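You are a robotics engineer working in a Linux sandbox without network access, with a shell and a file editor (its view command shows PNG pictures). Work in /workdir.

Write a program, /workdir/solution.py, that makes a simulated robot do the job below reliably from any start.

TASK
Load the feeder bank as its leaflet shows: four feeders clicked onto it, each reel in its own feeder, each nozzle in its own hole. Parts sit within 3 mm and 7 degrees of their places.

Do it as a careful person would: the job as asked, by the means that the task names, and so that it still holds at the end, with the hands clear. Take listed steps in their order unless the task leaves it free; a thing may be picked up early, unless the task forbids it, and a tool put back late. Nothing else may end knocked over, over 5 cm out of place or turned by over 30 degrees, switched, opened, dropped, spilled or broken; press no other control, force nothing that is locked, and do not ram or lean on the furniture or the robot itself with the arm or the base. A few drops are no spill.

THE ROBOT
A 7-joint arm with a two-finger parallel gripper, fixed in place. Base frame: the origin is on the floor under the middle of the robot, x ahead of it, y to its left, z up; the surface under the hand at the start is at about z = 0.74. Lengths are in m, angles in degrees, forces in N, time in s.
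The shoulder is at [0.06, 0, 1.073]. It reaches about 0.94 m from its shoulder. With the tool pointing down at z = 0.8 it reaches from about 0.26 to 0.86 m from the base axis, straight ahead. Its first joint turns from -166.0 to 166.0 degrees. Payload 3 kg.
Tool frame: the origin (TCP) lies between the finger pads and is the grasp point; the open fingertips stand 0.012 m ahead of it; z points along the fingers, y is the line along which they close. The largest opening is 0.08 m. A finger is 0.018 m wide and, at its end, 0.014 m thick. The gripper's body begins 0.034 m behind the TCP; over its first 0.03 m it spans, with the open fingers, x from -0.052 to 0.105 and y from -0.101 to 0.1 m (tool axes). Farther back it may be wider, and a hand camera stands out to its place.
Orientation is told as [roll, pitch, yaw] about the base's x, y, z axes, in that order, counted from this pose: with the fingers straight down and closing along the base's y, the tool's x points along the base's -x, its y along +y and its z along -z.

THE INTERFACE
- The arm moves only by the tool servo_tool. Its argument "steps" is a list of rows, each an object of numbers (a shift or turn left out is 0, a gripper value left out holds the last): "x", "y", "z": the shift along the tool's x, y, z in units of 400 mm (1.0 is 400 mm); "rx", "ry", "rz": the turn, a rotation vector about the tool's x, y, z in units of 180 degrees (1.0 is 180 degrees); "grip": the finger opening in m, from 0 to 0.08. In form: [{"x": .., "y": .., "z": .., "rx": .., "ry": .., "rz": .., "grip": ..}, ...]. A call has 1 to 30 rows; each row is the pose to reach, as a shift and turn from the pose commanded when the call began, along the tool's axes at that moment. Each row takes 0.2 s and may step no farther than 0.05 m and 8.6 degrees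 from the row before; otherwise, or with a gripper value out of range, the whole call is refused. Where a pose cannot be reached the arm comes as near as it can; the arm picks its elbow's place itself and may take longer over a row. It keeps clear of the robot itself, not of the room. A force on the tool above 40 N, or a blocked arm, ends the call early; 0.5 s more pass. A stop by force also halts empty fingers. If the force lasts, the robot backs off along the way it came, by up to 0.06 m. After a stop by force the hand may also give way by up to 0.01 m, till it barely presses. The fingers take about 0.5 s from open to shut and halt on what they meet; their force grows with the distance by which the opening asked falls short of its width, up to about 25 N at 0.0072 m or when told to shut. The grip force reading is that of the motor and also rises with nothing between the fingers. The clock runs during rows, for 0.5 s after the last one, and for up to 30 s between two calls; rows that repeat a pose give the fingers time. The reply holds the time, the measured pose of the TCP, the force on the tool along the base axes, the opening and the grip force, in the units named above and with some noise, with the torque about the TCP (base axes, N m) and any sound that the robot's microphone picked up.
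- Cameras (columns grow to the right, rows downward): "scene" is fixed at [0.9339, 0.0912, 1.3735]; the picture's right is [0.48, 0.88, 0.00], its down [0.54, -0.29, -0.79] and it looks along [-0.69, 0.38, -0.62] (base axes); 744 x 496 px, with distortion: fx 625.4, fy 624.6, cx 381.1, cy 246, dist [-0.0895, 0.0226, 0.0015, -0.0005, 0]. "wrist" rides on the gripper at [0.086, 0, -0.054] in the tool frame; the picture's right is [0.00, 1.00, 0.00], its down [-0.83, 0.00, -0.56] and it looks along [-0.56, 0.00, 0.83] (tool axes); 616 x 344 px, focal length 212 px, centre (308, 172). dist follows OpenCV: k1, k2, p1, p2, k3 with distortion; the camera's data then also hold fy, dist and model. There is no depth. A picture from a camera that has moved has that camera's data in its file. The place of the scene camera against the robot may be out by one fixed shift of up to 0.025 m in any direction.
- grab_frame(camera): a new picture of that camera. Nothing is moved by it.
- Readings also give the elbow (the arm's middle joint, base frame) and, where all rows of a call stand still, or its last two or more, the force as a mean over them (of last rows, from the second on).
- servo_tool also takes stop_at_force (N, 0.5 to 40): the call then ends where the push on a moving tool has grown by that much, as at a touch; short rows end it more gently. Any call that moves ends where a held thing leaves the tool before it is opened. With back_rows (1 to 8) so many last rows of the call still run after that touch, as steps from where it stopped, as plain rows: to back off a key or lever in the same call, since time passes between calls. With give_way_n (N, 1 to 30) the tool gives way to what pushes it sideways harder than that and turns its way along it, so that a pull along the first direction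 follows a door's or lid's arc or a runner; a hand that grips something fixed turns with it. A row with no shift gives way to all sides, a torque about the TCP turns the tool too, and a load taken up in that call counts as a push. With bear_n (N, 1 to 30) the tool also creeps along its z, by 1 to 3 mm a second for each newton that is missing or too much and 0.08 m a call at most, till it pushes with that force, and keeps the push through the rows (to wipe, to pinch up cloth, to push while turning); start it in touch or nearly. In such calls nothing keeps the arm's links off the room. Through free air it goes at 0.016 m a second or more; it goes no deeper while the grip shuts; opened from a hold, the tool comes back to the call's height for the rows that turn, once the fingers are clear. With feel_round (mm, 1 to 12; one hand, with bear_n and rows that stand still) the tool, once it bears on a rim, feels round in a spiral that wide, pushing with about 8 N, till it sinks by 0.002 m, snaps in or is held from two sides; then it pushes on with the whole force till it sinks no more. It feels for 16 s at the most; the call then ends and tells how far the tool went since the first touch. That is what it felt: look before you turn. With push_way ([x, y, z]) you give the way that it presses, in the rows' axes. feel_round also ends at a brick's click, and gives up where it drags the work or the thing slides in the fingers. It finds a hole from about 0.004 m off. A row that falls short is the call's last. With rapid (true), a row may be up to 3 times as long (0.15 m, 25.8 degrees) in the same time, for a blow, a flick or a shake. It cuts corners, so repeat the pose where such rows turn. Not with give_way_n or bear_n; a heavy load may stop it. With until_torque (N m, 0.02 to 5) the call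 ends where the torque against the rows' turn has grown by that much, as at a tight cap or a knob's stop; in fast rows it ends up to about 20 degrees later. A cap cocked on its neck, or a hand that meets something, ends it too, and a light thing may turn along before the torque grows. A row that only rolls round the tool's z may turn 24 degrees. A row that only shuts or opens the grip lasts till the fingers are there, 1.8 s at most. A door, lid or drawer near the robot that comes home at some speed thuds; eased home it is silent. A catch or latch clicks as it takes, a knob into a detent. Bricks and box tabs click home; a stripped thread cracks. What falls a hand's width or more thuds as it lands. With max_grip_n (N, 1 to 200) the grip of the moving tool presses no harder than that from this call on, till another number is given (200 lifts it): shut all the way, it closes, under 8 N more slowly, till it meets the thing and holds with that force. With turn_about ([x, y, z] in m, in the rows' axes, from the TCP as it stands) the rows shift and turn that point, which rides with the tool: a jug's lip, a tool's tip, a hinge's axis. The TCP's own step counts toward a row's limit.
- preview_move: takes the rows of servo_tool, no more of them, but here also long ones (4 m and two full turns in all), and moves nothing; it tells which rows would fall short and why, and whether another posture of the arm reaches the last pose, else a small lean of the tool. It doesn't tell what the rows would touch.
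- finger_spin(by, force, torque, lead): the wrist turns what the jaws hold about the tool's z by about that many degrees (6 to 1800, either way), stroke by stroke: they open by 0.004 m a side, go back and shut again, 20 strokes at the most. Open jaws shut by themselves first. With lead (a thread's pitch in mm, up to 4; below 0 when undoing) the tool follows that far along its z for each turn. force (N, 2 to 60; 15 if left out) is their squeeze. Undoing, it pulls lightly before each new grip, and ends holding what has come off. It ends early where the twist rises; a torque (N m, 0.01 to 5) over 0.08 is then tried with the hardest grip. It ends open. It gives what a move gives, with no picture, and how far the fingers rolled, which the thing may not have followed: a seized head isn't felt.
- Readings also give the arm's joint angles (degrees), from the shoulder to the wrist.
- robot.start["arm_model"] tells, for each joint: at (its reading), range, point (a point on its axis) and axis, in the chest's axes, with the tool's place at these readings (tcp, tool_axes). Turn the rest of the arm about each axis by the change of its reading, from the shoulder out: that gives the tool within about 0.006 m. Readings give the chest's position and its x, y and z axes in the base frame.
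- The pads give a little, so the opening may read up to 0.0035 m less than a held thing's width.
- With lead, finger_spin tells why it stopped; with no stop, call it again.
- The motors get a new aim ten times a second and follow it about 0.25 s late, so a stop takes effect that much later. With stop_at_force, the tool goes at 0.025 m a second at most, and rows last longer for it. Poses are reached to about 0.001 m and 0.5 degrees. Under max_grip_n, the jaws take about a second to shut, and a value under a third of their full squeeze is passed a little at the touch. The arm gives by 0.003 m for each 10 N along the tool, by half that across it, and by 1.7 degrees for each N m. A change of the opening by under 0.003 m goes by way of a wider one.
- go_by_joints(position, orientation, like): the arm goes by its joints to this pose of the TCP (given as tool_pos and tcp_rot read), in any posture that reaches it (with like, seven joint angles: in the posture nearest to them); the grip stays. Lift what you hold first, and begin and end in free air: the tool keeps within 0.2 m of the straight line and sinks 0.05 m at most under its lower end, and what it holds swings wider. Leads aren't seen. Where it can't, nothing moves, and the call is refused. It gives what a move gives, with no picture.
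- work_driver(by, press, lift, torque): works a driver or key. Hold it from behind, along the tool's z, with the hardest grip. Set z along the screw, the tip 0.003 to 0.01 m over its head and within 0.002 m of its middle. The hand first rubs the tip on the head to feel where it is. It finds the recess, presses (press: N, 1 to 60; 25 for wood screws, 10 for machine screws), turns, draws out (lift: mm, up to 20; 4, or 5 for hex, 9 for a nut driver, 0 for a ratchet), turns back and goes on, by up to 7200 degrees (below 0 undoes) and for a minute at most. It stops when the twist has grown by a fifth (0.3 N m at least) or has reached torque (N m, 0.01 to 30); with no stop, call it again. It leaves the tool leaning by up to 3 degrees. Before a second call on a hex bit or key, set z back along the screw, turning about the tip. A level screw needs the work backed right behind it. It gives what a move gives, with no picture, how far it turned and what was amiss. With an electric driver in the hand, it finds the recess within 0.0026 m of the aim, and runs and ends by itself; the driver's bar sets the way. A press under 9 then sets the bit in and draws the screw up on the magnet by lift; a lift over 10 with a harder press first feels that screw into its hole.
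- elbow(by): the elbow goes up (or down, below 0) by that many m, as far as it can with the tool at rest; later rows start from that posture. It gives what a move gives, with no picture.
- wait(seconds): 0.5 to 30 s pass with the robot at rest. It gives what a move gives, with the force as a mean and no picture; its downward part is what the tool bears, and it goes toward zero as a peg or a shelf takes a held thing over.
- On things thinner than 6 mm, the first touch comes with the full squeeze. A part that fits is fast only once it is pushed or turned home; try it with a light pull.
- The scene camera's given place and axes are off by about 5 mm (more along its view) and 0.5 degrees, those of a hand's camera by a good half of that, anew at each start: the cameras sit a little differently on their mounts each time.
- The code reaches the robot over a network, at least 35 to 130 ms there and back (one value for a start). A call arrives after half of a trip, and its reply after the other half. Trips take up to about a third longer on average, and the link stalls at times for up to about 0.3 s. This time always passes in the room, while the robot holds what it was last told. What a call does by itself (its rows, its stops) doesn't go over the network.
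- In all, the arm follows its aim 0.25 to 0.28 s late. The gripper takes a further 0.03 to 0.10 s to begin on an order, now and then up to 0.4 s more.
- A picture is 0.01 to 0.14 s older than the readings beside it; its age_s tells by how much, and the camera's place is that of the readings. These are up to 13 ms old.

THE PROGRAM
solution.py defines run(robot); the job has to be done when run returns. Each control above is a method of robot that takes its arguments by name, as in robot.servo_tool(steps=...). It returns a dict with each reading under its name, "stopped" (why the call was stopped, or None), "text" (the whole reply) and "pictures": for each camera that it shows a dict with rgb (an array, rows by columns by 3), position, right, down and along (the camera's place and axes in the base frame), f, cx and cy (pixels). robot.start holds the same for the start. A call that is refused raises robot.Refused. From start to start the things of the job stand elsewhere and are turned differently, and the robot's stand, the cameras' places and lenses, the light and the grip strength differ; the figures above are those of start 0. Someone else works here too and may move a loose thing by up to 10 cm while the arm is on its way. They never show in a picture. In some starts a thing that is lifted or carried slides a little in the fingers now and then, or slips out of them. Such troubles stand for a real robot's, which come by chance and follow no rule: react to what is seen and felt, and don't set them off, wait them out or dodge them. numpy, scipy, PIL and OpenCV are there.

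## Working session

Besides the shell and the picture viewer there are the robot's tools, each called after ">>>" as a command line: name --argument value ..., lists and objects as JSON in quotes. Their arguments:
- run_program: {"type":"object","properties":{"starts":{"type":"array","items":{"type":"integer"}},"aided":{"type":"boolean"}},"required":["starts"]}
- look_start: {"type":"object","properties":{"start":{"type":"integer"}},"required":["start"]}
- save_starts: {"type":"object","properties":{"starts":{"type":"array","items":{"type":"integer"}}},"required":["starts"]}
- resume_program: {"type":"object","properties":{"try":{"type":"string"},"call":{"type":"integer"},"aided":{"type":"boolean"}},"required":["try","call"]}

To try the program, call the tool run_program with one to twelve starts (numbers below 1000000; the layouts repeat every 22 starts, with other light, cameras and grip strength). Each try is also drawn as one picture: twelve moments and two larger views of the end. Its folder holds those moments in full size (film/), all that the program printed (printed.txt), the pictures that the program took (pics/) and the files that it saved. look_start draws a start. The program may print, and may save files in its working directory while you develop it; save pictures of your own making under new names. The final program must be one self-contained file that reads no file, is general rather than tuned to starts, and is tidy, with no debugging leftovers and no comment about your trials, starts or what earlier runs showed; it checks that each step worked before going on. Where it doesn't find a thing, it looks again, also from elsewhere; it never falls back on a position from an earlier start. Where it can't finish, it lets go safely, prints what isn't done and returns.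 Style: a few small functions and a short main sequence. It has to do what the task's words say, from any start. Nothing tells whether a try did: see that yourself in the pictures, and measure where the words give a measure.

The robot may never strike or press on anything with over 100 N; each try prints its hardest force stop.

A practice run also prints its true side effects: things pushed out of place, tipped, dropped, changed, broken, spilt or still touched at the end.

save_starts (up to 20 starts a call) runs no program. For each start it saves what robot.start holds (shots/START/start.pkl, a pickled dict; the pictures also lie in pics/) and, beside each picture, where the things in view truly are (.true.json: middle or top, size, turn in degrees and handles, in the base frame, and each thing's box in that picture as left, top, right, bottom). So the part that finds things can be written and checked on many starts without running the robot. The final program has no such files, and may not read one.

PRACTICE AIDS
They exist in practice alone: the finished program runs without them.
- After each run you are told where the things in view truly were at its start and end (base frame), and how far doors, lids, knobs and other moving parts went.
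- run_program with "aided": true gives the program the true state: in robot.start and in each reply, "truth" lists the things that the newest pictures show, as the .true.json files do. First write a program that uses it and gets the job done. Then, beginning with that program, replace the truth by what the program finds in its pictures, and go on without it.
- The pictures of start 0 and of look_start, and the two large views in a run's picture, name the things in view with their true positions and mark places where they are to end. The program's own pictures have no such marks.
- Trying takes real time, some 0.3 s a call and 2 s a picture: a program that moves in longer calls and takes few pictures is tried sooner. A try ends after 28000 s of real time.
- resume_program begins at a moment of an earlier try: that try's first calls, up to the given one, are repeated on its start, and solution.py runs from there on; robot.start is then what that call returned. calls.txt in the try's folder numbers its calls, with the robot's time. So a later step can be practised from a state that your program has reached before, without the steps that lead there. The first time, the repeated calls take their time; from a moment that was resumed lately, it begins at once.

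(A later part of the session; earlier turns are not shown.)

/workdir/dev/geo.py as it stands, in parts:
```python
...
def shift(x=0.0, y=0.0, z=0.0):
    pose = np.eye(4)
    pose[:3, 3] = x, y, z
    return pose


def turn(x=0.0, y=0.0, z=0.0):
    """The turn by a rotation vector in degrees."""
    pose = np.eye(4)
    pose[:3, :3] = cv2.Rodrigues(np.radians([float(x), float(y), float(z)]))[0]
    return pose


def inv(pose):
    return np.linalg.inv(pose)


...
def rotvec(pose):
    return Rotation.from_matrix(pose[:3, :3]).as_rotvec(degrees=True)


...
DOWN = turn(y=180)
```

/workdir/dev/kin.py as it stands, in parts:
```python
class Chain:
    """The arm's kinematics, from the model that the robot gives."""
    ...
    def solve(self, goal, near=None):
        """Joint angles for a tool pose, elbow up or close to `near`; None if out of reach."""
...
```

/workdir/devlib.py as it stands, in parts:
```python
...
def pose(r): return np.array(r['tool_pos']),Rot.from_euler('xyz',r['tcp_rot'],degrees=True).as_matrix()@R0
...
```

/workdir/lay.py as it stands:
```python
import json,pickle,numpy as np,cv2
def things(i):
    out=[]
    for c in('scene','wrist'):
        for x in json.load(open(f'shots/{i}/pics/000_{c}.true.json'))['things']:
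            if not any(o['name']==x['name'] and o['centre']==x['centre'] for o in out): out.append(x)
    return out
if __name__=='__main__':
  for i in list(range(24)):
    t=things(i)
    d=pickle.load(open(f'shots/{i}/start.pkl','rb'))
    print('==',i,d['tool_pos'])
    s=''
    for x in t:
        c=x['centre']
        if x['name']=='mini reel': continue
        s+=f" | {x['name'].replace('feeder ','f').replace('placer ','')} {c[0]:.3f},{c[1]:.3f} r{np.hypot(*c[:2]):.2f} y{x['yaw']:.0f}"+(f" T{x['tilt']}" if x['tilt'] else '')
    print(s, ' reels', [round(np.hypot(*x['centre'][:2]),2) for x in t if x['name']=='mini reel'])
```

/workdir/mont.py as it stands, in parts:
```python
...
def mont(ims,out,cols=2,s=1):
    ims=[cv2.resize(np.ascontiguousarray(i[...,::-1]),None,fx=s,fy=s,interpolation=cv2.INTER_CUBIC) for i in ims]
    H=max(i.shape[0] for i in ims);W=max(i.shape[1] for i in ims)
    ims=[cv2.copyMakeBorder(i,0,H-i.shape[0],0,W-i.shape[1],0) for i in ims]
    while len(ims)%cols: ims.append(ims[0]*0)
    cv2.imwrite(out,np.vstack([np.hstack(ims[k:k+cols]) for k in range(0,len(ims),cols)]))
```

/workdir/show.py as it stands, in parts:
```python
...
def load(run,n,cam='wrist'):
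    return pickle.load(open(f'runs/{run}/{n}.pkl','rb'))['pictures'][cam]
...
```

```bash
cd /workdir; ls; ls dev runs; cat dev/geo.py dev/boxes.py dev/kin.py dev/collect.py
```

```text
body.py
cal4.npy
dev
devlib.py
lay.py
meas.py
meas2.py
meas3.py
mont.py
pics
rect.py
runs
shots
show.py
solution.py
start0
v
dev:
boxes.py
collect.py
geo.py
kin.py

runs:
003_start1
004_start1
005_start1
006_start1
007_start0
007_start1
007_start10
007_start2
007_start3
007_start4
007_start5
007_start6
007_start7
007_start8
007_start9
008_start22
008_start23
008_start24
008_start27
008_start29
008_start30
008_start31
008_start33
008_start38
008_start40
008_start42
008_start43
import itertools

import cv2
import numpy as np
from scipy.optimize import least_squares
from scipy.spatial.transform import Rotation

MM = 0.001
TABLE = 0.74


def shift(x=0.0, y=0.0, z=0.0):
    pose = np.eye(4)
    pose[:3, 3] = x, y, z
    return pose


def turn(x=0.0, y=0.0, z=0.0):
    """The turn by a rotation vector in degrees."""
    pose = np.eye(4)
    pose[:3, :3] = cv2.Rodrigues(np.radians([float(x), float(y), float(z)]))[0]
    return pose


def inv(pose):
    return np.linalg.inv(pose)


def apply(pose, points):
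    return np.asarray(points) @ pose[:3, :3].T + pose[:3, 3]


def rotvec(pose):
    return Rotation.from_matrix(pose[:3, :3]).as_rotvec(degrees=True)


def heading(vector):
    return np.degrees(np.arctan2(vector[1], vector[0]))


DOWN = turn(y=180)


def box(x, y, z):
    """A box between the given limits (mm), as a pose whose axes are as long as its half sides."""
    limits = np.array([x, y, z], float) * MM
    return shift(*limits.mean(1)) @ np.diag([*np.ptp(limits, axis=1) / 2, 1])


def gaps(these, those):
    """How far each of these boxes stays from the nearest of those."""
    a, b = np.broadcast_arrays(np.array(these)[:, None, :3], np.array(those)[None, :, :3])
    sides_a, sides_b = a[..., :3].swapaxes(-1, -2), b[..., :3].swapaxes(-1, -2)
    sides = np.concatenate([sides_a, sides_b], -2)
    crossed = np.cross(sides_a[..., None, :], sides_b[..., None, :, :]).reshape(*a.shape[:2], 9, 3)
    axes = np.concatenate([sides, crossed], -2)
    axes = axes / (np.linalg.norm(axes, axis=-1, keepdims=True) + 1e-15)
    apart = np.abs(axes @ (b - a)[..., 3:])[..., 0] - np.abs(axes @ sides.swapaxes(-1, -2)).sum(-1)
    return apart.max(-1).min(-1)


HAND = [box((-24, 24), (-101, 101), (-65, -34)), box((-32, 32), (-105, 105), (-150, -65)),
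        box((-52, -24), (-19, 19), (-80, -34)), box((66, 106), (-17, 17), (-80, -35)),
        box((24, 80), (-8, 8), (-105, -58)), box((-55, 55), (-60, 60), (-200, -100)),
        box((-80, 80), (-80, 80), (-290, -170))]


def fingers(opening):
    half = opening / MM / 2
    return [box((-9, 9), (side * half, side * (half + thick)), length)
            for side in (-1, 1) for thick, length in ((14, (-8, 12)), (24, (-34, -8)))]


class Chain:
    """The arm's kinematics, from the model that the robot gives."""

    def __init__(self, start):
        model = start["arm_model"]
        chest = shift(*start["chest position"])
        chest[:3, :3] = np.transpose(start["chest axes"])
        self.zero = np.array(model["at"])
        self.low, self.high = np.transpose(model["range"]) + [[3], [-3]]
        self.points = apply(chest, model["point"])
        self.axes = np.array(model["axis"]) @ chest[:3, :3].T
        tool = shift(*model["tcp"])
        tool[:3, :3] = np.transpose(model["tool_axes"])
        self.tool = chest @ tool

    def forward(self, joints):
        """The tool's pose, and a point on each joint's axis and that axis."""
        pose, points, axes = np.eye(4), [], []
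        for angle, point, axis in zip(joints - self.zero, self.points, self.axes):
            points.append(apply(pose, point))
            axes.append(pose[:3, :3] @ axis)
            pose = pose @ shift(*point) @ turn(*axis * angle) @ shift(*-point)
        return pose @ self.tool, np.array(points), np.array(axes)

    def solve(self, goal, near=None):
        """Joint angles for a tool pose, elbow up or close to `near`; None if out of reach."""
        bearing = heading(goal[:3, 3] - self.points[0])
        roll = bearing - heading(np.cross(goal[:3, 1], [0, 0, 1]))
        middle = (self.low[6] + self.high[6]) / 2
        easy = np.array([bearing, 20, 0, 115, 0, 50, (roll - middle + 180) % 360 - 180 + middle])
        seed = np.clip(easy if near is None else near, self.low + 1, self.high - 1)
        pull = np.array([1, .3, 1, .3, 1, .3, .3]) * 2e-3

        def error(joints):
            pose = self.forward(joints)[0]
            return np.r_[(pose - goal)[:3, 3] / MM, 3 * rotvec(pose @ inv(goal)), pull * (joints - seed)]

        def slope(joints):
            pose, points, axes = self.forward(joints)
            return np.r_[np.radians(np.cross(axes, pose[:3, 3] - points)).T / MM, 3 * axes.T, np.diag(pull)]

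        found = least_squares(error, seed, slope, (self.low, self.high), max_nfev=40, ftol=1e-4)
        return found.x if np.abs(found.fun[:6]).max() < 0.3 else None

import pickle, time
def tool_of(r):
    T=shift(*r['tool_pos']); T[:3,:3]=Rotation.from_euler('xyz',r['tcp_rot'],degrees=True).as_matrix(); return T@DOWN
CAM=np.array([.086,0,-.054])
def run(robot):
    ch=Chain(robot.start); out={'start':robot.start,'views':[],'truth':[]}
    log=open('log.txt','w'); cur=[tool_of(robot.start)]
    def add(ts):
        for t in ts:
            if not any(o['name']==t['name'] and np.allclose(o['centre'],t['centre'],atol=.003) for o in out['truth']): out['truth'].append(t)
    add(robot.start['truth'])
    def obst():
        o=[]
        for t in out['truth']:
            s=np.array(t['size'])*500; P=shift(*t['centre'])@turn(z=t['yaw'])
            if t['name']=='tape feeder' and t['tilt']>45: s=np.array([90,90,14])
            if 'leaflet' in t['name']:
                o.append(shift(*t['centre'][:2],.74)@turn(z=t['yaw'])@shift(y=-.0965)@turn(x=-22)@box((-215,215),(-5,100),(0,300)))
            else: o.append(P@box(*[(-v,v) for v in s]))
        return o
    def free(T): return gaps([T@b for b in HAND+fingers(.08)],obst()).min()>.015
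    def jo(T):
        q=ch.solve(T)
        if q is None: return None
        try: r=robot.go_by_joints(position=T[:3,3].tolist(),orientation=Rotation.from_matrix((T@DOWN)[:3,:3]).as_euler('xyz',degrees=True).tolist(),like=q.tolist())
        except robot.Refused as e: print('refused',e,file=log); return None
        cur[0]=T; return r
    def go(T,name):
        if ch.solve(T) is None or (T[2,3]<1.03 and not free(T)): print('no',name,file=log); return False
        if T[2,3]<1.0 or cur[0][2,3]<1.0:
            for X in (cur[0],T):
                if X[2,3]<.99: jo(shift(z=.99-X[2,3])@X)
        r=jo(T)
        if r is None: return False
        g=robot.grab_frame(camera='wrist'); out['views'].append((name,g['pictures']['wrist'],{k:v for k,v in r.items() if k not in('truth','pictures')})); add(g['truth'])
        print(name,r['joint angles'],r['t'],r['stopped'],file=log); return True
    def hover(p,yaw,z,pitch=0): return shift(p[0],p[1],z)@turn(z=yaw)@turn(y=pitch)@DOWN
    bank=[t for t in out['truth'] if t['name']=='feeder bank'][0]
    b=np.array(bank['centre']); az=heading(b)
    for r,offs,dy in((.52,(-25,0,25),0),(.74,(18,0,-18),180)):
        for o in offs:
            a=np.radians(az+o); go(hover([r*np.cos(a),r*np.sin(a)],az+o+dy,1.07),f's{dy}_{o}')
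    b[2]=.762
    for k,(dy,p) in enumerate(((180,0),(90,30),(0,30))):
        R=turn(z=az+dy)@turn(y=p)@DOWN
        look=R[:3,:3]@np.array([-.34,0,.94])
        go(shift(*(b-look*.25-R[:3,:3]@CAM))@R,f'c{k}')
    for k,t in enumerate(list(out['truth'])):
        c=np.array(t['centre']); az=heading(c)
        if t['name']=='tape feeder' and t['tilt']>45:
            for y in(0,180): go(hover(c,t['yaw']+90+y,.89),f'lie{k}_{y}')
        if t['name']=='feeder stand':
            for y in(0,180): go(hover(c,t['yaw']+90+y,.86),f'stand_{y}')
        if t['name']=='reel stand':
            for y in(0,180): go(hover(apply(shift(*c)@turn(z=t['yaw']),[0,.03,0]),t['yaw']+90+y,.91),f'reel_{y}')
        if t['name']=='placer nozzle':
            c=c*min(1,.8/np.hypot(*c[:2]))
            go(hover(c,az,.87),f'noz{k}') or go(hover(c,az,.92),f'noz{k}')
    pickle.dump(out,open('data.pkl','wb'))
```

```bash
cd /workdir; cat mont.py show.py rect.py; cat runs/008_start22/log.txt; ls runs/008_start22; cat shots/0/pics/*scene*.true.json | head -120
```

```text
import sys,pickle,cv2,numpy as np
def mont(ims,out,cols=2,s=1):
    ims=[cv2.resize(np.ascontiguousarray(i[...,::-1]),None,fx=s,fy=s,interpolation=cv2.INTER_CUBIC) for i in ims]
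    H=max(i.shape[0] for i in ims);W=max(i.shape[1] for i in ims)
    ims=[cv2.copyMakeBorder(i,0,H-i.shape[0],0,W-i.shape[1],0) for i in ims]
    while len(ims)%cols: ims.append(ims[0]*0)
    cv2.imwrite(out,np.vstack([np.hstack(ims[k:k+cols]) for k in range(0,len(ims),cols)]))
import sys,pickle,cv2,numpy as np
def load(run,n,cam='wrist'):
    return pickle.load(open(f'runs/{run}/{n}.pkl','rb'))['pictures'][cam]
if __name__=='__main__':
    run=sys.argv[1]; out=sys.argv[2]; ims=[]
    for n in sys.argv[3:]:
        im=load(run,n)['rgb'][:,100:516,::-1]
        im=(255*(im/255.)**.7).astype('u1')
        ims.append(cv2.resize(im,None,fx=2,fy=2,interpolation=cv2.INTER_CUBIC))
    if len(ims)%2: ims.append(ims[0]*0)
    cv2.imwrite(out,np.vstack([np.hstack(ims[k:k+2]) for k in range(0,len(ims),2)]))
import json,pickle,numpy as np,cv2
from lay import things
def proj(p,P):
    R=np.array([p['right'],p['down'],p['along']]);q=(P-p['position'])@R.T
    x=q[...,0]/q[...,2];y=q[...,1]/q[...,2]
    if 'dist' in p:
        k1,k2,p1,p2,k3=p['dist'];r=x*x+y*y;s=1+k1*r+k2*r*r+k3*r**3
        x,y=x*s+2*p1*x*y+p2*(r+2*x*x),y*s+p1*(r+2*y*y)+2*p2*x*y
    return np.stack([p['f']*x+p['cx'],p.get('fy',p['f'])*y+p['cy']],-1)
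if __name__=='__main__':
    ims=[]
    for i in range(40):
        L=[x for x in things(i) if 'leaflet' in x['name'] and 'feeder' in x['name']]
        if not L: continue
        L=L[0];a=np.radians(L['yaw']);ex=np.array([np.cos(a),np.sin(a),0]);ey=np.array([-np.sin(a),np.cos(a),0])
        c=np.array(L['centre']);o=c-ey*0.0965;o[2]=0.74
        ev=ey*np.sin(np.radians(25))+np.array([0,0,1])*np.cos(np.radians(25))
        u,v=np.meshgrid(np.linspace(-.23,.23,460),np.linspace(.31,0,310))
        p=pickle.load(open(f'shots/{i}/start.pkl','rb'))['pictures']['scene']
        m=proj(p,o+u[...,None]*ex+v[...,None]*ev).astype('f4')
        im=cv2.remap(p['rgb'],m,None,cv2.INTER_CUBIC)[...,::-1].copy()
        cv2.putText(im,str(i),(400,25),0,.8,(0,0,255),2)
        ims.append(im)
    print(len(ims))
    ims=ims[:12]
    while len(ims)%3: ims.append(ims[0]*0)
    cv2.imwrite('v/a.png',np.vstack([np.hstack(ims[k:k+3]) for k in range(0,len(ims),3)]))
s0_-25 [32.9, -13.1, -0.2, 133.4, 0.2, 59.9, 3.5] 1.9 None
s0_0 [58.7, -10.3, 1.3, 130.4, 0.1, 59.6, 5.7] 3.8 None
s0_25 [84.0, -5.9, 1.7, 125.6, 0.2, 60.1, 6.4] 6.3 None
s180_18 [75.7, 33.8, 1.6, 70.1, -0.9, 76.3, -175.2] 12.4 None
s180_0 [56.3, 29.2, 2.3, 77.5, -1.1, 73.1, -175.7] 14.0 None
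s180_-18 [41.2, 26.5, -2.8, 81.8, 1.5, 71.9, -178.1] 15.5 None
c0 [53.8, 16.0, 5.4, 117.4, -1.8, 46.4, -174.1] 19.9 None
c1 [84.9, 26.9, -11.2, 105.6, -26.5, 61.7, -54.4] 25.8 None
no c2
noz5 [36.3, 36.5, 0.8, 96.3, -0.7, 47.3, 3.2] 30.7 None
noz6 [65.3, 36.9, 2.0, 95.7, -1.7, 47.5, 5.5] 35.8 None
stand_0 [68.5, 2.9, 2.0, 153.1, -0.6, 24.0, -18.0] 41.7 None
stand_180 [71.5, 2.8, -0.9, 153.2, -0.7, 23.9, -197.6] 49.7 None
reel_0 [45.4, 45.9, 1.3, 73.4, -1.3, 60.8, -51.0] 56.6 None
reel_180 [67.1, 50.3, -30.9, 72.7, 26.1, 63.7, 116.1] 63.5 None
calls.txt
data.pkl
film
film.png
log.txt
pics
printed.txt
solution.py
{"time_s": 0.0, "things": [{"name": "feeder bank", "centre": [0.365, 0.507, 0.751], "size": [0.156, 0.19, 0.022], "yaw": 0.0, "tilt": 0, "foot_top_z": [0.74, 0.762], "box": [378, 228, 542, 338]}, {"name": "mini reel", "centre": [0.594, 0.543, 0.793], "size": [0.011, 0.1, 0.1], "yaw": 8.0, "tilt": 1, "foot_top_z": [0.742, 0.844], "box": [555, 315, 617, 385]}, {"name": "mini reel", "centre": [0.527, 0.534, 0.793], "size": [0.011, 0.1, 0.1], "yaw": 8.0, "tilt": 1, "foot_top_z": [0.742, 0.844], "box": [515, 285, 576, 352]}, {"name": "mini reel", "centre": [0.628, 0.547, 0.793], "size": [0.011, 0.1, 0.1], "yaw": 8.0, "tilt": 1, "foot_top_z": [0.742, 0.844], "box": [576, 332, 639, 403]}, {"name": "mini reel", "centre": [0.561, 0.538, 0.793], "size": [0.011, 0.1, 0.1], "yaw": 8.0, "tilt": 1, "foot_top_z": [0.742, 0.844], "box": [535, 300, 596, 368]}, {"name": "placer nozzle", "centre": [0.603, 0.408, 0.756], "size": [0.016, 0.016, 0.032], "yaw": 84.0, "tilt": 0, "foot_top_z": [0.74, 0.772], "box": [493, 407, 507, 427]}, {"name": "placer nozzle", "centre": [0.326, 0.628, 0.756], "size": [0.016, 0.016, 0.032], "yaw": 79.0, "tilt": 0, "foot_top_z": [0.74, 0.772], "box": [502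, 230, 512, 247]}, {"name": "tape feeder", "centre": [0.148, 0.395, 0.772], "size": [0.018, 0.152, 0.054], "yaw": -1.0, "tilt": 0, "foot_top_z": [0.745, 0.799], "box": [282, 189, 372, 240]}, {"name": "tape feeder", "centre": [0.182, 0.394, 0.772], "size": [0.018, 0.152, 0.054], "yaw": -1.0, "tilt": 0, "foot_top_z": [0.745, 0.799], "box": [290, 199, 382, 251]}, {"name": "tape feeder", "centre": [0.216, 0.394, 0.772], "size": [0.018, 0.152, 0.054], "yaw": -1.0, "tilt": 0, "foot_top_z": [0.745, 0.799], "box": [299, 209, 391, 264]}, {"name": "tape feeder", "centre": [0.25, 0.393, 0.772], "size": [0.018, 0.152, 0.054], "yaw": -1.0, "tilt": 0, "foot_top_z": [0.745, 0.799], "box": [306, 220, 402, 276]}, {"name": "feeder stand", "centre": [0.199, 0.394, 0.746], "size": [0.14, 0.17, 0.013], "yaw": -1.0, "tilt": 0, "foot_top_z": [0.74, 0.753], "box": [278, 231, 409, 289]}, {"name": "feeder bank leaflet", "centre": [0.365, 0.749, 0.873], "size": [0.42, 0.193, 0.265], "yaw": 0.0, "tilt": 0, "foot_top_z": [0.74, 1.005], "box": [459, 36, 767, 338]}]}
```

View /workdir/start0/pics/000_scene.png

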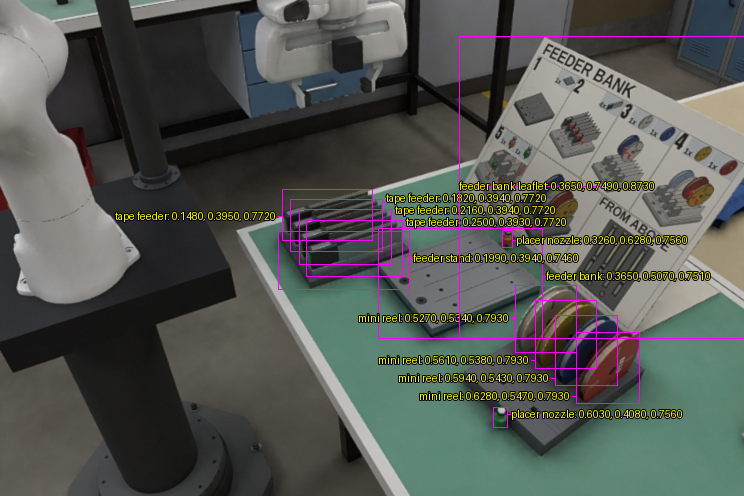

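```bash
cd /workdir; cat > vv.py <<'E'
import sys,pickle
from mont import mont
d=pickle.load(open(f'runs/{sys.argv[1]}/data.pkl','rb'))
names=[v[0] for v in d['views']]; print(names)
sel=[v for v in d['views'] if any(v[0].startswith(p) for p in sys.argv[3:])]
mont([v[1]['rgb'] for v in sel],sys.argv[2],cols=2 if len(sel)<=6 else 3)
E
python vv.py 008_start22 v/a.png s0 s180; python vv.py 008_start22 v/b.png stand reel noz
```

```text
['s0_-25', 's0_0', 's0_25', 's180_18', 's180_0', 's180_-18', 'c0', 'c1', 'noz5', 'noz6', 'stand_0', 'stand_180', 'reel_0', 'reel_180']
['s0_-25', 's0_0', 's0_25', 's180_18', 's180_0', 's180_-18', 'c0', 'c1', 'noz5', 'noz6', 'stand_0', 'stand_180', 'reel_0', 'reel_180']
```

View /workdir/v/a.png

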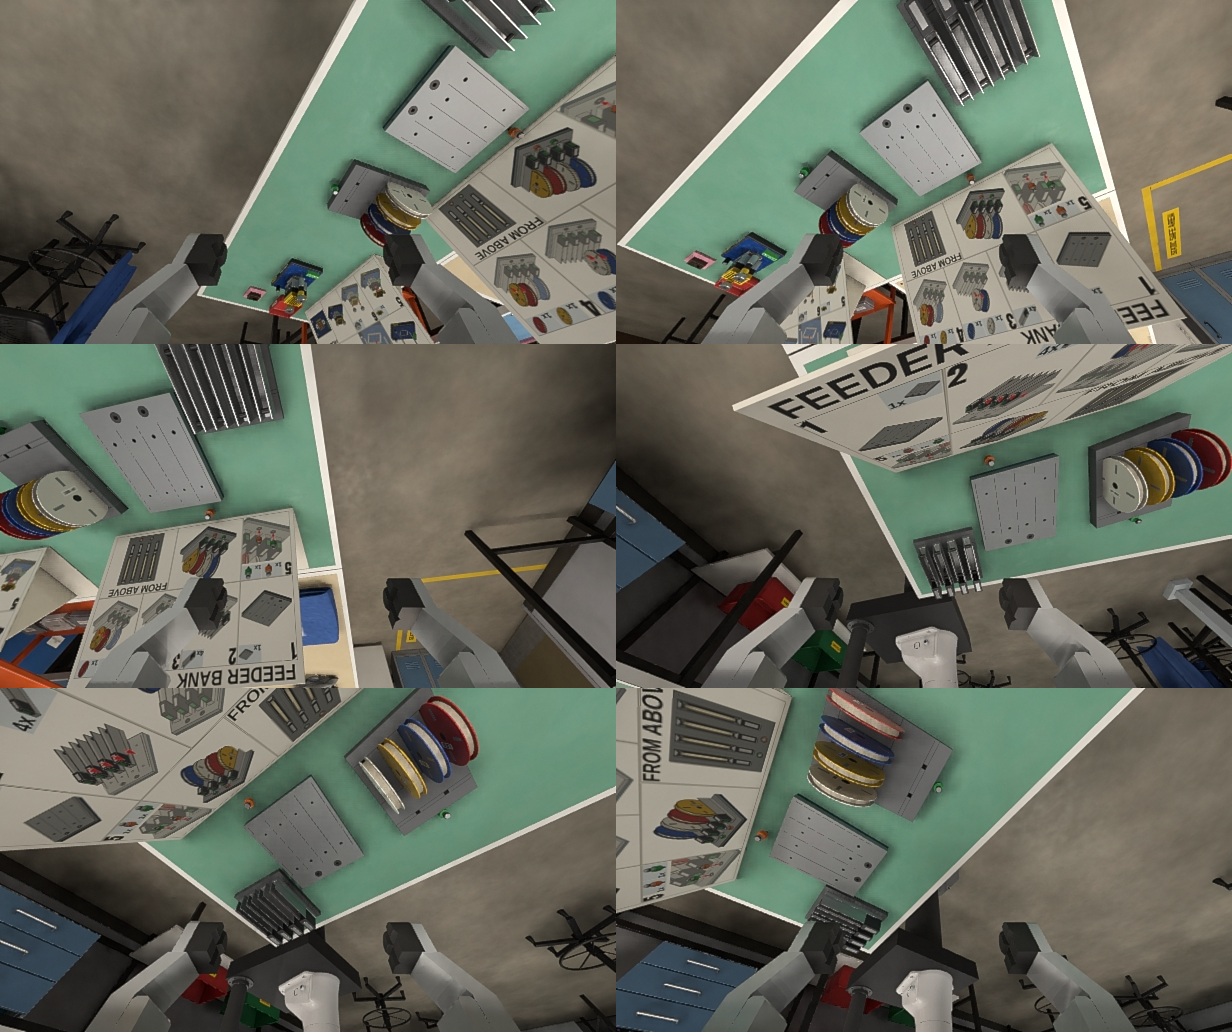

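View /workdir/v/b.png

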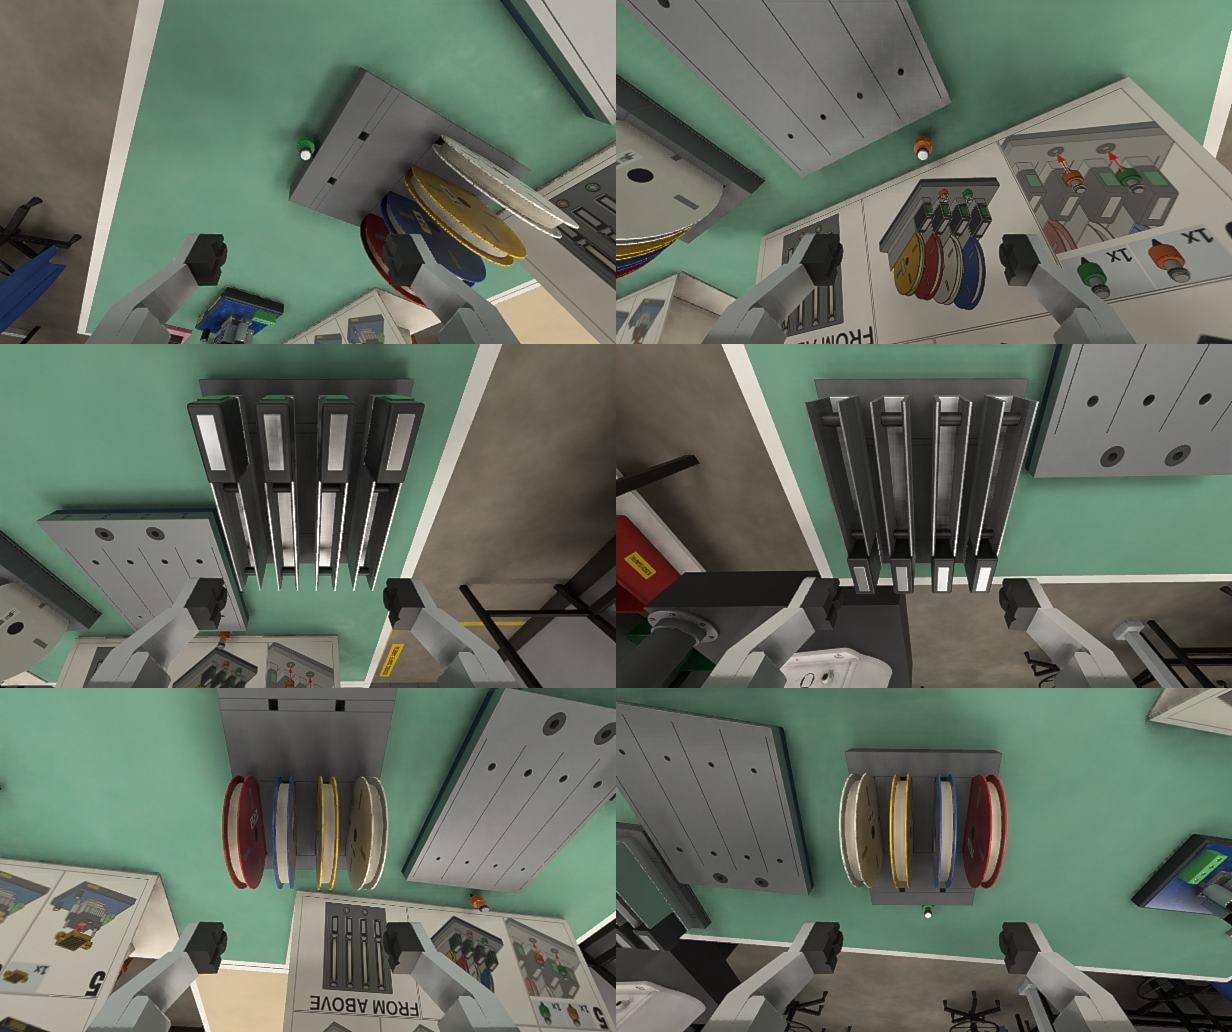

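```bash
cd /workdir; cat > dev/arm.py <<'E'


class Arm:
    """Moves the tool and keeps the latest readings."""

    def __init__(self, robot):
        self.robot, self.chain = robot, Chain(robot.start)
        self.note(robot.start)

    def note(self, reply):
        self.pose = shift(*reply["tool_pos"])
        self.pose[:3, :3] = Rotation.from_euler("xyz", reply["tcp_rot"], degrees=True).as_matrix()
        self.pose = self.pose @ DOWN
        self.opening, self.force = reply["gripper_width"], np.array(reply["force"])
        self.joints, self.reply = np.array(reply["joint angles"]), reply
        return reply

    def jump(self, goal, joints=None):
        """Goes to a pose by the joints."""
        joints = self.chain.solve(goal, self.joints) if joints is None else joints
        angles = Rotation.from_matrix((goal @ DOWN)[:3, :3]).as_euler("xyz", degrees=True)
        return self.note(self.robot.go_by_joints(position=goal[:3, 3].tolist(), orientation=angles.tolist(),
                                                 like=joints.tolist()))

    def line(self, goal, step=0.02, **options):
        """Goes straight to a pose."""
        move = inv(self.pose) @ goal
        count = int(min(29, max(np.linalg.norm(move[:3, 3]) / step, np.linalg.norm(rotvec(move)) / 6))) + 1
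        whole = np.r_[move[:3, 3] / 0.4, rotvec(move) / 180]
        rows = [dict(zip(("x", "y", "z", "rx", "ry", "rz"), (whole * (k + 1) / count).tolist())) for k in range(count)]
        return self.note(self.robot.servo_tool(steps=rows, **options))

    def grip(self, opening, **options):
        return self.note(self.robot.servo_tool(steps=[{"grip": float(opening)}] * 2, **options))
E
cat > dev/exp1.py <<'E'

import pickle
def run(robot):
    arm=Arm(robot); log=open('log.txt','w'); pics={}
    def L(tag,goal=None):
        r=arm.reply; e='' if goal is None else f" err {np.round((inv(goal)@arm.pose)[:3,3]*1000,1)} {np.round(rotvec(inv(goal)@arm.pose),1)}"
        print(tag,f"t{r['t']} z{r['tool_pos'][2]:.4f} F{r['force']} M{r['wrist_torque']} w{r['gripper_width']} gf{r['gripper_force']}{e} stop={r['stopped']} snd={r.get('sound')}",file=log,flush=True)
    def snap(n):
        g=robot.grab_frame(camera='wrist'); pics[n]=(g['pictures']['wrist'],arm.pose,arm.opening,g['truth']); return g['truth']
    tr=robot.start['truth']
    P=lambda t: shift(*t['centre'])@turn(z=t['yaw'])
    bank=P([t for t in tr if t['name']=='feeder bank'][0])@shift(z=.011)
    fs=[P(t)@shift(y=.001,z=.027) for t in tr if t['name']=='tape feeder']
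    for k in (3,2):
        F=fs[k]; G=F@shift(z=-.004)@turn(z=90)@DOWN
        up=shift(z=.03)@G
        arm.jump(shift(z=.12)@G,arm.chain.solve(G)); arm.grip(.0205); L('open')
        arm.jump(up); L('above',up); snap(f'above{k}')
        arm.line(G,.005,stop_at_force=6); L('down',G); snap(f'down{k}')
        arm.grip(0); L('shut',G); snap(f'shut{k}')
        arm.line(shift(z=.02)@G,.005); L('lift1',shift(z=.02)@G)
        arm.line(shift(z=.08)@G,.02); L('lift2',shift(z=.08)@G)
        arm.note(robot.wait(seconds=1)); L('wait'); print(snap(f'held{k}'),file=log)
        S=bank@shift(x=-.054+.036*k,y=.008,z=.045-.004)@turn(z=90)@DOWN
        arm.jump(shift(z=.07)@S); arm.jump(shift(z=.015)@S); L('over',S); snap(f'over{k}')
        for f in (5,10,15,20,25):
            arm.line(shift(z=-.006)@S,.002,stop_at_force=f); L(f'push{f}',S); print(arm.reply['text'],file=log)
            if 'click' in arm.reply['text'].lower(): break
        snap(f'in{k}')
        arm.line(shift(z=.008)@arm.pose,.002,stop_at_force=5); L('pull',S)
        arm.grip(.021); L('open',S); arm.line(shift(z=.08)@S); L('away'); print([t for t in snap(f'away{k}') if t['name']=='tape feeder'],file=log)
    pickle.dump(pics,open('pics.pkl','wb'))
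E
cat dev/geo.py dev/boxes.py dev/kin.py dev/arm.py dev/exp1.py > solution.py
```

```text
(no output)
```

>>> run_program --starts '[0]' --aided true

```text
start 0: the program ran to its end; ended at 54 s after 50 calls; force stops 1, the hardest at 40 N; side effects: none; picture: runs/009_start0/film.png
truly, at the start (base frame, m): feeder bank middle [0.365, 0.507, 0.751], turned 0.0 degrees; mini reel middle [0.594, 0.543, 0.793], turned 8.0 degrees; mini reel middle [0.527, 0.534, 0.793], turned 8.0 degrees; mini reel middle [0.628, 0.547, 0.793], turned 8.0 degrees; mini reel middle [0.561, 0.538, 0.793], turned 8.0 degrees; placer nozzle middle [0.603, 0.408, 0.756], turned 84.0 degrees; placer nozzle middle [0.326, 0.628, 0.756], turned 79.0 degrees; tape feeder middle [0.148, 0.395, 0.772], turned -1.0 degrees; tape feeder middle [0.182, 0.394, 0.772], turned -1.0 degrees; tape feeder middle [0.216, 0.394, 0.772], turned -1.0 degrees; tape feeder middle [0.25, 0.393, 0.772], turned -1.0 degrees; feeder stand middle [0.199, 0.394, 0.746], turned -1.0 degrees; feeder bank leaflet middle [0.365, 0.749, 0.873], turned 0.0 degrees
truly, at the end (base frame, m): feeder bank middle [0.365, 0.507, 0.751], turned 0.0 degrees; mini reel middle [0.594, 0.543, 0.793], turned 8.0 degrees; mini reel middle [0.527, 0.534, 0.793], turned 8.0 degrees; mini reel middle [0.628, 0.547, 0.793], turned 8.0 degrees; mini reel middle [0.561, 0.538, 0.793], turned 8.0 degrees; placer nozzle middle [0.603, 0.408, 0.756], turned 84.0 degrees; placer nozzle middle [0.326, 0.628, 0.756], turned 79.0 degrees; tape feeder middle [0.148, 0.395, 0.772], turned -1.0 degrees; tape feeder middle [0.182, 0.394, 0.772], turned -1.0 degrees; tape feeder middle [0.216, 0.394, 0.772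], turned -1.0 degrees; tape feeder middle [0.419, 0.516, 0.789], turned 0.0 degrees; feeder bank leaflet middle [0.365, 0.749, 0.873], turned 0.0 degrees; reel stand middle [0.582, 0.509, 0.751], turned 8.0 degrees; feeder stand middle [0.199, 0.394, 0.746], turned -1.0 degrees
```

```bash
cd /workdir; cut -c1-420 runs/009_start0/log.txt | grep -v "^\[{" | head -120
```

```text
open t4.5 z0.9148 F[0.1, -0.1, -0.1] M[0.03, 0.02, -0.01] w0.0207 gf0.0 stop=None snd=None
above t5.7 z0.8252 F[-0.2, 0.1, -0.3] M[0.01, 0.01, -0.01] w0.0207 gf0.1 err [-0.4 -0.2 -0.2] [-0.1 -0.3  0.2] stop=None snd=None
down t7.7 z0.7953 F[0.4, 0.4, -0.2] M[-0.01, -0.01, 0.01] w0.0207 gf0.1 err [ 1.3 -0.7 -0.3] [ 0.1  0.2 -0.1] stop=None snd=None
shut t9.4 z0.7953 F[-0.4, -0.5, -0.5] M[0.07, 0.01, -0.01] w0.0177 gf24.9 err [ 1.4 -0.6 -0.3] [ 0.   0.1 -0.2] stop=None snd=None
lift1 t10.8 z0.8156 F[0.0, 0.0, -1.4] M[0.04, 0.01, -0.03] w0.0177 gf25.1 err [-1.  -0.3 -0.6] [ 0.1  0.1 -0.2] stop=None snd=None
lift2 t12.0 z0.8751 F[-0.4, -0.5, -2.3] M[0.03, 0.0, -0.05] w0.0177 gf25.4 err [-0.5  0.8 -0.1] [-0.   0.2  0.2] stop=None snd=None
wait t13.6 z0.8748 F[0.4, 0.7, -1.4] M[0.05, -0.04, 0.03] w0.0177 gf25.1 stop=None snd=None
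over t16.6 z0.8185 F[-0.6, 0.2, -2.4] M[0.03, 0.02, 0.02] w0.0177 gf24.5 err [  0.   -0.8 -15.5] [0.  0.  0.2] stop=None snd=None
push5 t18.4 z0.8124 F[-0.1, 0.8, 0.0] M[-0.15, 0.01, -0.03] w0.0177 gf24.5 err [ 0.   0.9 -9.4] [-0.1 -0.   0.2] stop=stopped in row 6: the force on the tool changed by as much as was asked; the commanded pose now lies on the row's line, as far along as the tool got snd=None
t: 18.4
tool_pos: [0.4181, 0.515, 0.8124]
tcp_rot: [0.1, 0.0, 89.8]
force: [-0.1, 0.8, 0.0]
wrist_torque: [-0.15, 0.01, -0.03]
gripper_width: 0.0177
gripper_force: 24.5
joint angles: [54.7, 35.1, 0.5, 109.4, -0.4, 35.6, -34.4]
elbow: [0.2049, 0.2057, 1.2836]
joints allow a turn about the tool's z of: [190.0, -210.0]
chest position: [-0.0, 0.0002, 1.0731]
chest axes: [[1.0, 0.0, 0.0], [0.0, 1.0, 0.0], [0.0, 0.0, 1.0]]
stopped in row 6: the force on the tool changed by as much as was asked; the commanded pose now lies on the row's line, as far along as the tool got
push10 t19.7 z0.8124 F[0.1, -0.8, -0.4] M[0.1, 0.0, 0.0] w0.0177 gf24.6 err [-0.2  0.6 -9.4] [-0.1  0.  -0.3] stop=stopped in row 4: the force on the tool changed by as much as was asked; the commanded pose now lies on the row's line, as far along as the tool got snd=None
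t: 19.7
tool_pos: [0.4184, 0.5152, 0.8124]
tcp_rot: [0.1, 0.0, 90.3]
force: [0.1, -0.8, -0.4]
wrist_torque: [0.1, 0.0, 0.0]
gripper_width: 0.0177
gripper_force: 24.6
joint angles: [54.5, 35.2, 0.7, 109.3, -0.6, 35.6, -34.8]
elbow: [0.2049, 0.2057, 1.2836]
joints allow a turn about the tool's z of: [190.0, -210.0]
chest position: [-0.0, 0.0002, 1.0731]
chest axes: [[1.0, 0.0, 0.0], [0.0, 1.0, 0.0], [0.0, 0.0, 1.0]]
stopped in row 4: the force on the tool changed by as much as was asked; the commanded pose now lies on the row's line, as far along as the tool got
push15 t21.5 z0.8122 F[-0.8, -0.9, 1.1] M[-0.19, 0.07, -0.02] w0.0177 gf24.8 err [-0.7  1.1 -9.2] [-0.1 -0.1 -0.3] stop=stopped in row 6: the force on the tool changed by as much as was asked; the commanded pose now lies on the row's line, as far along as the tool got snd=None
t: 21.5
tool_pos: [0.4179, 0.5157, 0.8122]
tcp_rot: [0.1, -0.1, 90.3]
force: [-0.8, -0.9, 1.1]
wrist_torque: [-0.19, 0.07, -0.02]
gripper_width: 0.0177
gripper_force: 24.8
joint angles: [54.4, 35.2, 0.9, 109.3, -0.6, 35.5, -34.7]
elbow: [0.2039, 0.2019, 1.2846]
joints allow a turn about the tool's z of: [190.0, -210.0]
chest position: [-0.0, 0.0002, 1.0731]
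chest axes: [[1.0, 0.0, 0.0], [0.0, 1.0, 0.0], [0.0, 0.0, 1.0]]
stopped in row 6: the force on the tool changed by as much as was asked; the commanded pose now lies on the row's line, as far along as the tool got
push20 t23.4 z0.8124 F[0.0, -0.3, 0.6] M[-0.04, -0.02, 0.0] w0.0177 gf25.0 err [-1.6  0.2 -9.4] [-0.1 -0.2  0.2] stop=stopped in row 7: the force on the tool changed by as much as was asked; the commanded pose now lies on the row's line, as far along as the tool got snd=None
t: 23.4
tool_pos: [0.4188, 0.5166, 0.8124]
tcp_rot: [0.1, -0.2, 89.8]
force: [0.0, -0.3, 0.6]
wrist_torque: [-0.04, -0.02, 0.0]
gripper_width: 0.0177
gripper_force: 25.0
joint angles: [54.3, 35.3, 0.9, 109.1, -0.7, 35.5, -34.2]
elbow: [0.2024, 0.2065, 1.2839]
joints allow a turn about the tool's z of: [180.0, -210.0]
chest position: [-0.0, 0.0002, 1.0731]
chest axes: [[1.0, 0.0, 0.0], [0.0, 1.0, 0.0], [0.0, 0.0, 1.0]]
stopped in row 7: the force on the tool changed by as much as was asked; the commanded pose now lies on the row's line, as far along as the tool got
push25 t25.4 z0.8121 F[-0.6, -1.0, 2.0] M[0.08, 0.03, 0.0] w0.0177 gf25.2 err [-0.7  0.8 -9.1] [0.4 0.1 0.2] stop=stopped in row 7: the force on the tool changed by as much as was asked; the commanded pose now lies on the row's line, as far along as the tool got snd=None
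t: 25.4
tool_pos: [0.4182, 0.5157, 0.8121]
tcp_rot: [-0.4, 0.1, 89.8]
force: [-0.6, -1.0, 2.0]
wrist_torque: [0.08, 0.03, 0.0]
gripper_width: 0.0177
gripper_force: 25.2
joint angles: [54.6, 35.1, 0.7, 109.4, -1.3, 35.3, -33.6]
elbow: [0.2033, 0.2042, 1.2861]
joints allow a turn about the tool's z of: [190.0, -210.0]
chest position: [-0.0, 0.0001, 1.0731]
chest axes: [[1.0, 0.0, 0.0], [0.0, 1.0, 0.0001], [0.0, -0.0001, 1.0]]
stopped in row 7: the force on the tool changed by as much as was asked; the commanded pose now lies on the row's line, as far along as the tool got
pull t26.8 z0.8194 F[0.6, 0.1, -2.6] M[0.06, 0.0, -0.01] w0.0177 gf25.1 err [ -0.1   0.1 -16.4] [0.4 0.1 0.2] stop=None snd=None
open t27.8 z0.8196 F[0.3, -0.5, -0.4] M[-0.01, 0.03, -0.05] w0.0206 gf0.0 err [ -1.    1.  -16.6] [0.4 0.1 0.2] stop=None snd=None
away t29.2 z0.8827 F[-0.1, -0.1, -0.3] M[0.06, 0.02, -0.01] w0.0206 gf0.1 stop=None snd=None
open t32.2 z0.9154 F[-0.1, 0.3, -0.3] M[0.01, 0.02, 0.0] w0.0206 gf0.1 stop=None snd=None
above t33.5 z0.8248 F[0.3, 0.7, -0.3] M[-0.01, 0.01, 0.01] w0.0206 gf0.1 err [0.4 0.2 0.2] [-0.   0.3  0.3] stop=None snd=None
down t35.2 z0.8073 F[1.6, 0.1, 0.6] M[0.02, 0.0, 0.03] w0.0206 gf0.0 err [ -0.5   1.2 -12.3] [ 0.2 -0.2 -0.3] stop=stopped in row 6: the force on the tool passed its limit at 40 N (the readings are from after the stop); the commanded pose is now the measured one snd=None
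shut t36.5 z0.8072 F[-0.2, -0.4, 0.2] M[0.0, 0.03, -0.01] w0.0 gf19.4 err [ -0.5   1.2 -12.2] [ 0.1 -0.2 -0.3] stop=None snd=None
lift1 t37.6 z0.8148 F[-0.5, 0.5, -0.1] M[-0.04, -0.03, 0.0] w0.0 gf19.9 err [-0.4  0.8  0.2] [ 0.1 -0.2 -0.2] stop=None snd=None
lift2 t38.9 z0.8757 F[0.3, -0.1, 0.6] M[-0.04, 0.0, 0.0] w0.0 gf19.1 err [ 1.9  0.4 -0.7] [-0.1  0.1  0.2] stop=None snd=None
wait t40.5 z0.8754 F[-0.4, -0.1, 0.1] M[-0.03, 0.01, -0.01] w0.0 gf19.5 stop=None snd=None
over t43.5 z0.8181 F[0.0, -0.1, 0.6] M[-0.03, -0.04, -0.01] w0.0 gf19.8 err [ -0.5  -0.8 -15.1] [0.  0.  0.2] stop=None snd=None
push5 t46.4 z0.7971 F[-0.7, -0.4, 0.3] M[-0.01, -0.02, 0.03] w0.0 gf19.6 err [0.  0.6 5.9] [-0.1  0.  -0.3] stop=None snd=None
t: 46.4
tool_pos: [0.3824, 0.515, 0.7971]
tcp_rot: [0.1, 0.0, 90.3]
force: [-0.7, -0.4, 0.3]
wrist_torque: [-0.01, -0.02, 0.03]
gripper_width: 0.0
gripper_force: 19.6
joint angles: [53.6, 34.6, 4.3, 113.6, -4.5, 32.0, -29.4]
elbow: [0.2034, 0.2049, 1.2855]
joints allow a turn about the tool's z of: [180.0, -210.0]
chest position: [-0.0, 0.0002, 1.0731]
chest axes: [[1.0, 0.0, 0.0], [0.0, 1.0, 0.0], [0.0, 0.0, 1.0]]
stops so far: 1, the hardest at 40 N
push10 t47.1 z0.7963 F[0.1, 0.2, 0.4] M[0.01, -0.02, -0.03] w0.0 gf19.8 err [ 0.3 -0.4  6.7] [-0.1 -0.   0.2] stop=None snd=None
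t: 47.1
tool_pos: [0.3834, 0.5147, 0.7963]
tcp_rot: [0.1, 0.0, 89.8]
force: [0.1, 0.2, 0.4]
wrist_torque: [0.01, -0.02, -0.03]
gripper_width: 0.0
gripper_force: 19.8
joint angles: [53.6, 34.7, 4.2, 113.6, -4.4, 31.9, -29.0]
elbow: [0.2034, 0.2049, 1.2855]
joints allow a turn about the tool's z of: [180.0, -210.0]
chest position: [-0.0, 0.0002, 1.0731]
chest axes: [[1.0, 0.0, 0.0], [0.0, 1.0, 0.0], [0.0, 0.0, 1.0]]
stops so far: 1, the hardest at 40 N
push15 t47.9 z0.7974 F[-0.9, 0.8, 0.0] M[0.0, 0.02, -0.03] w0.0 gf19.4 err [ 0.6 -0.4  5.6] [0.  0.  0.2] stop=None snd=None
t: 47.9
tool_pos: [0.3834, 0.5144, 0.7974]
```

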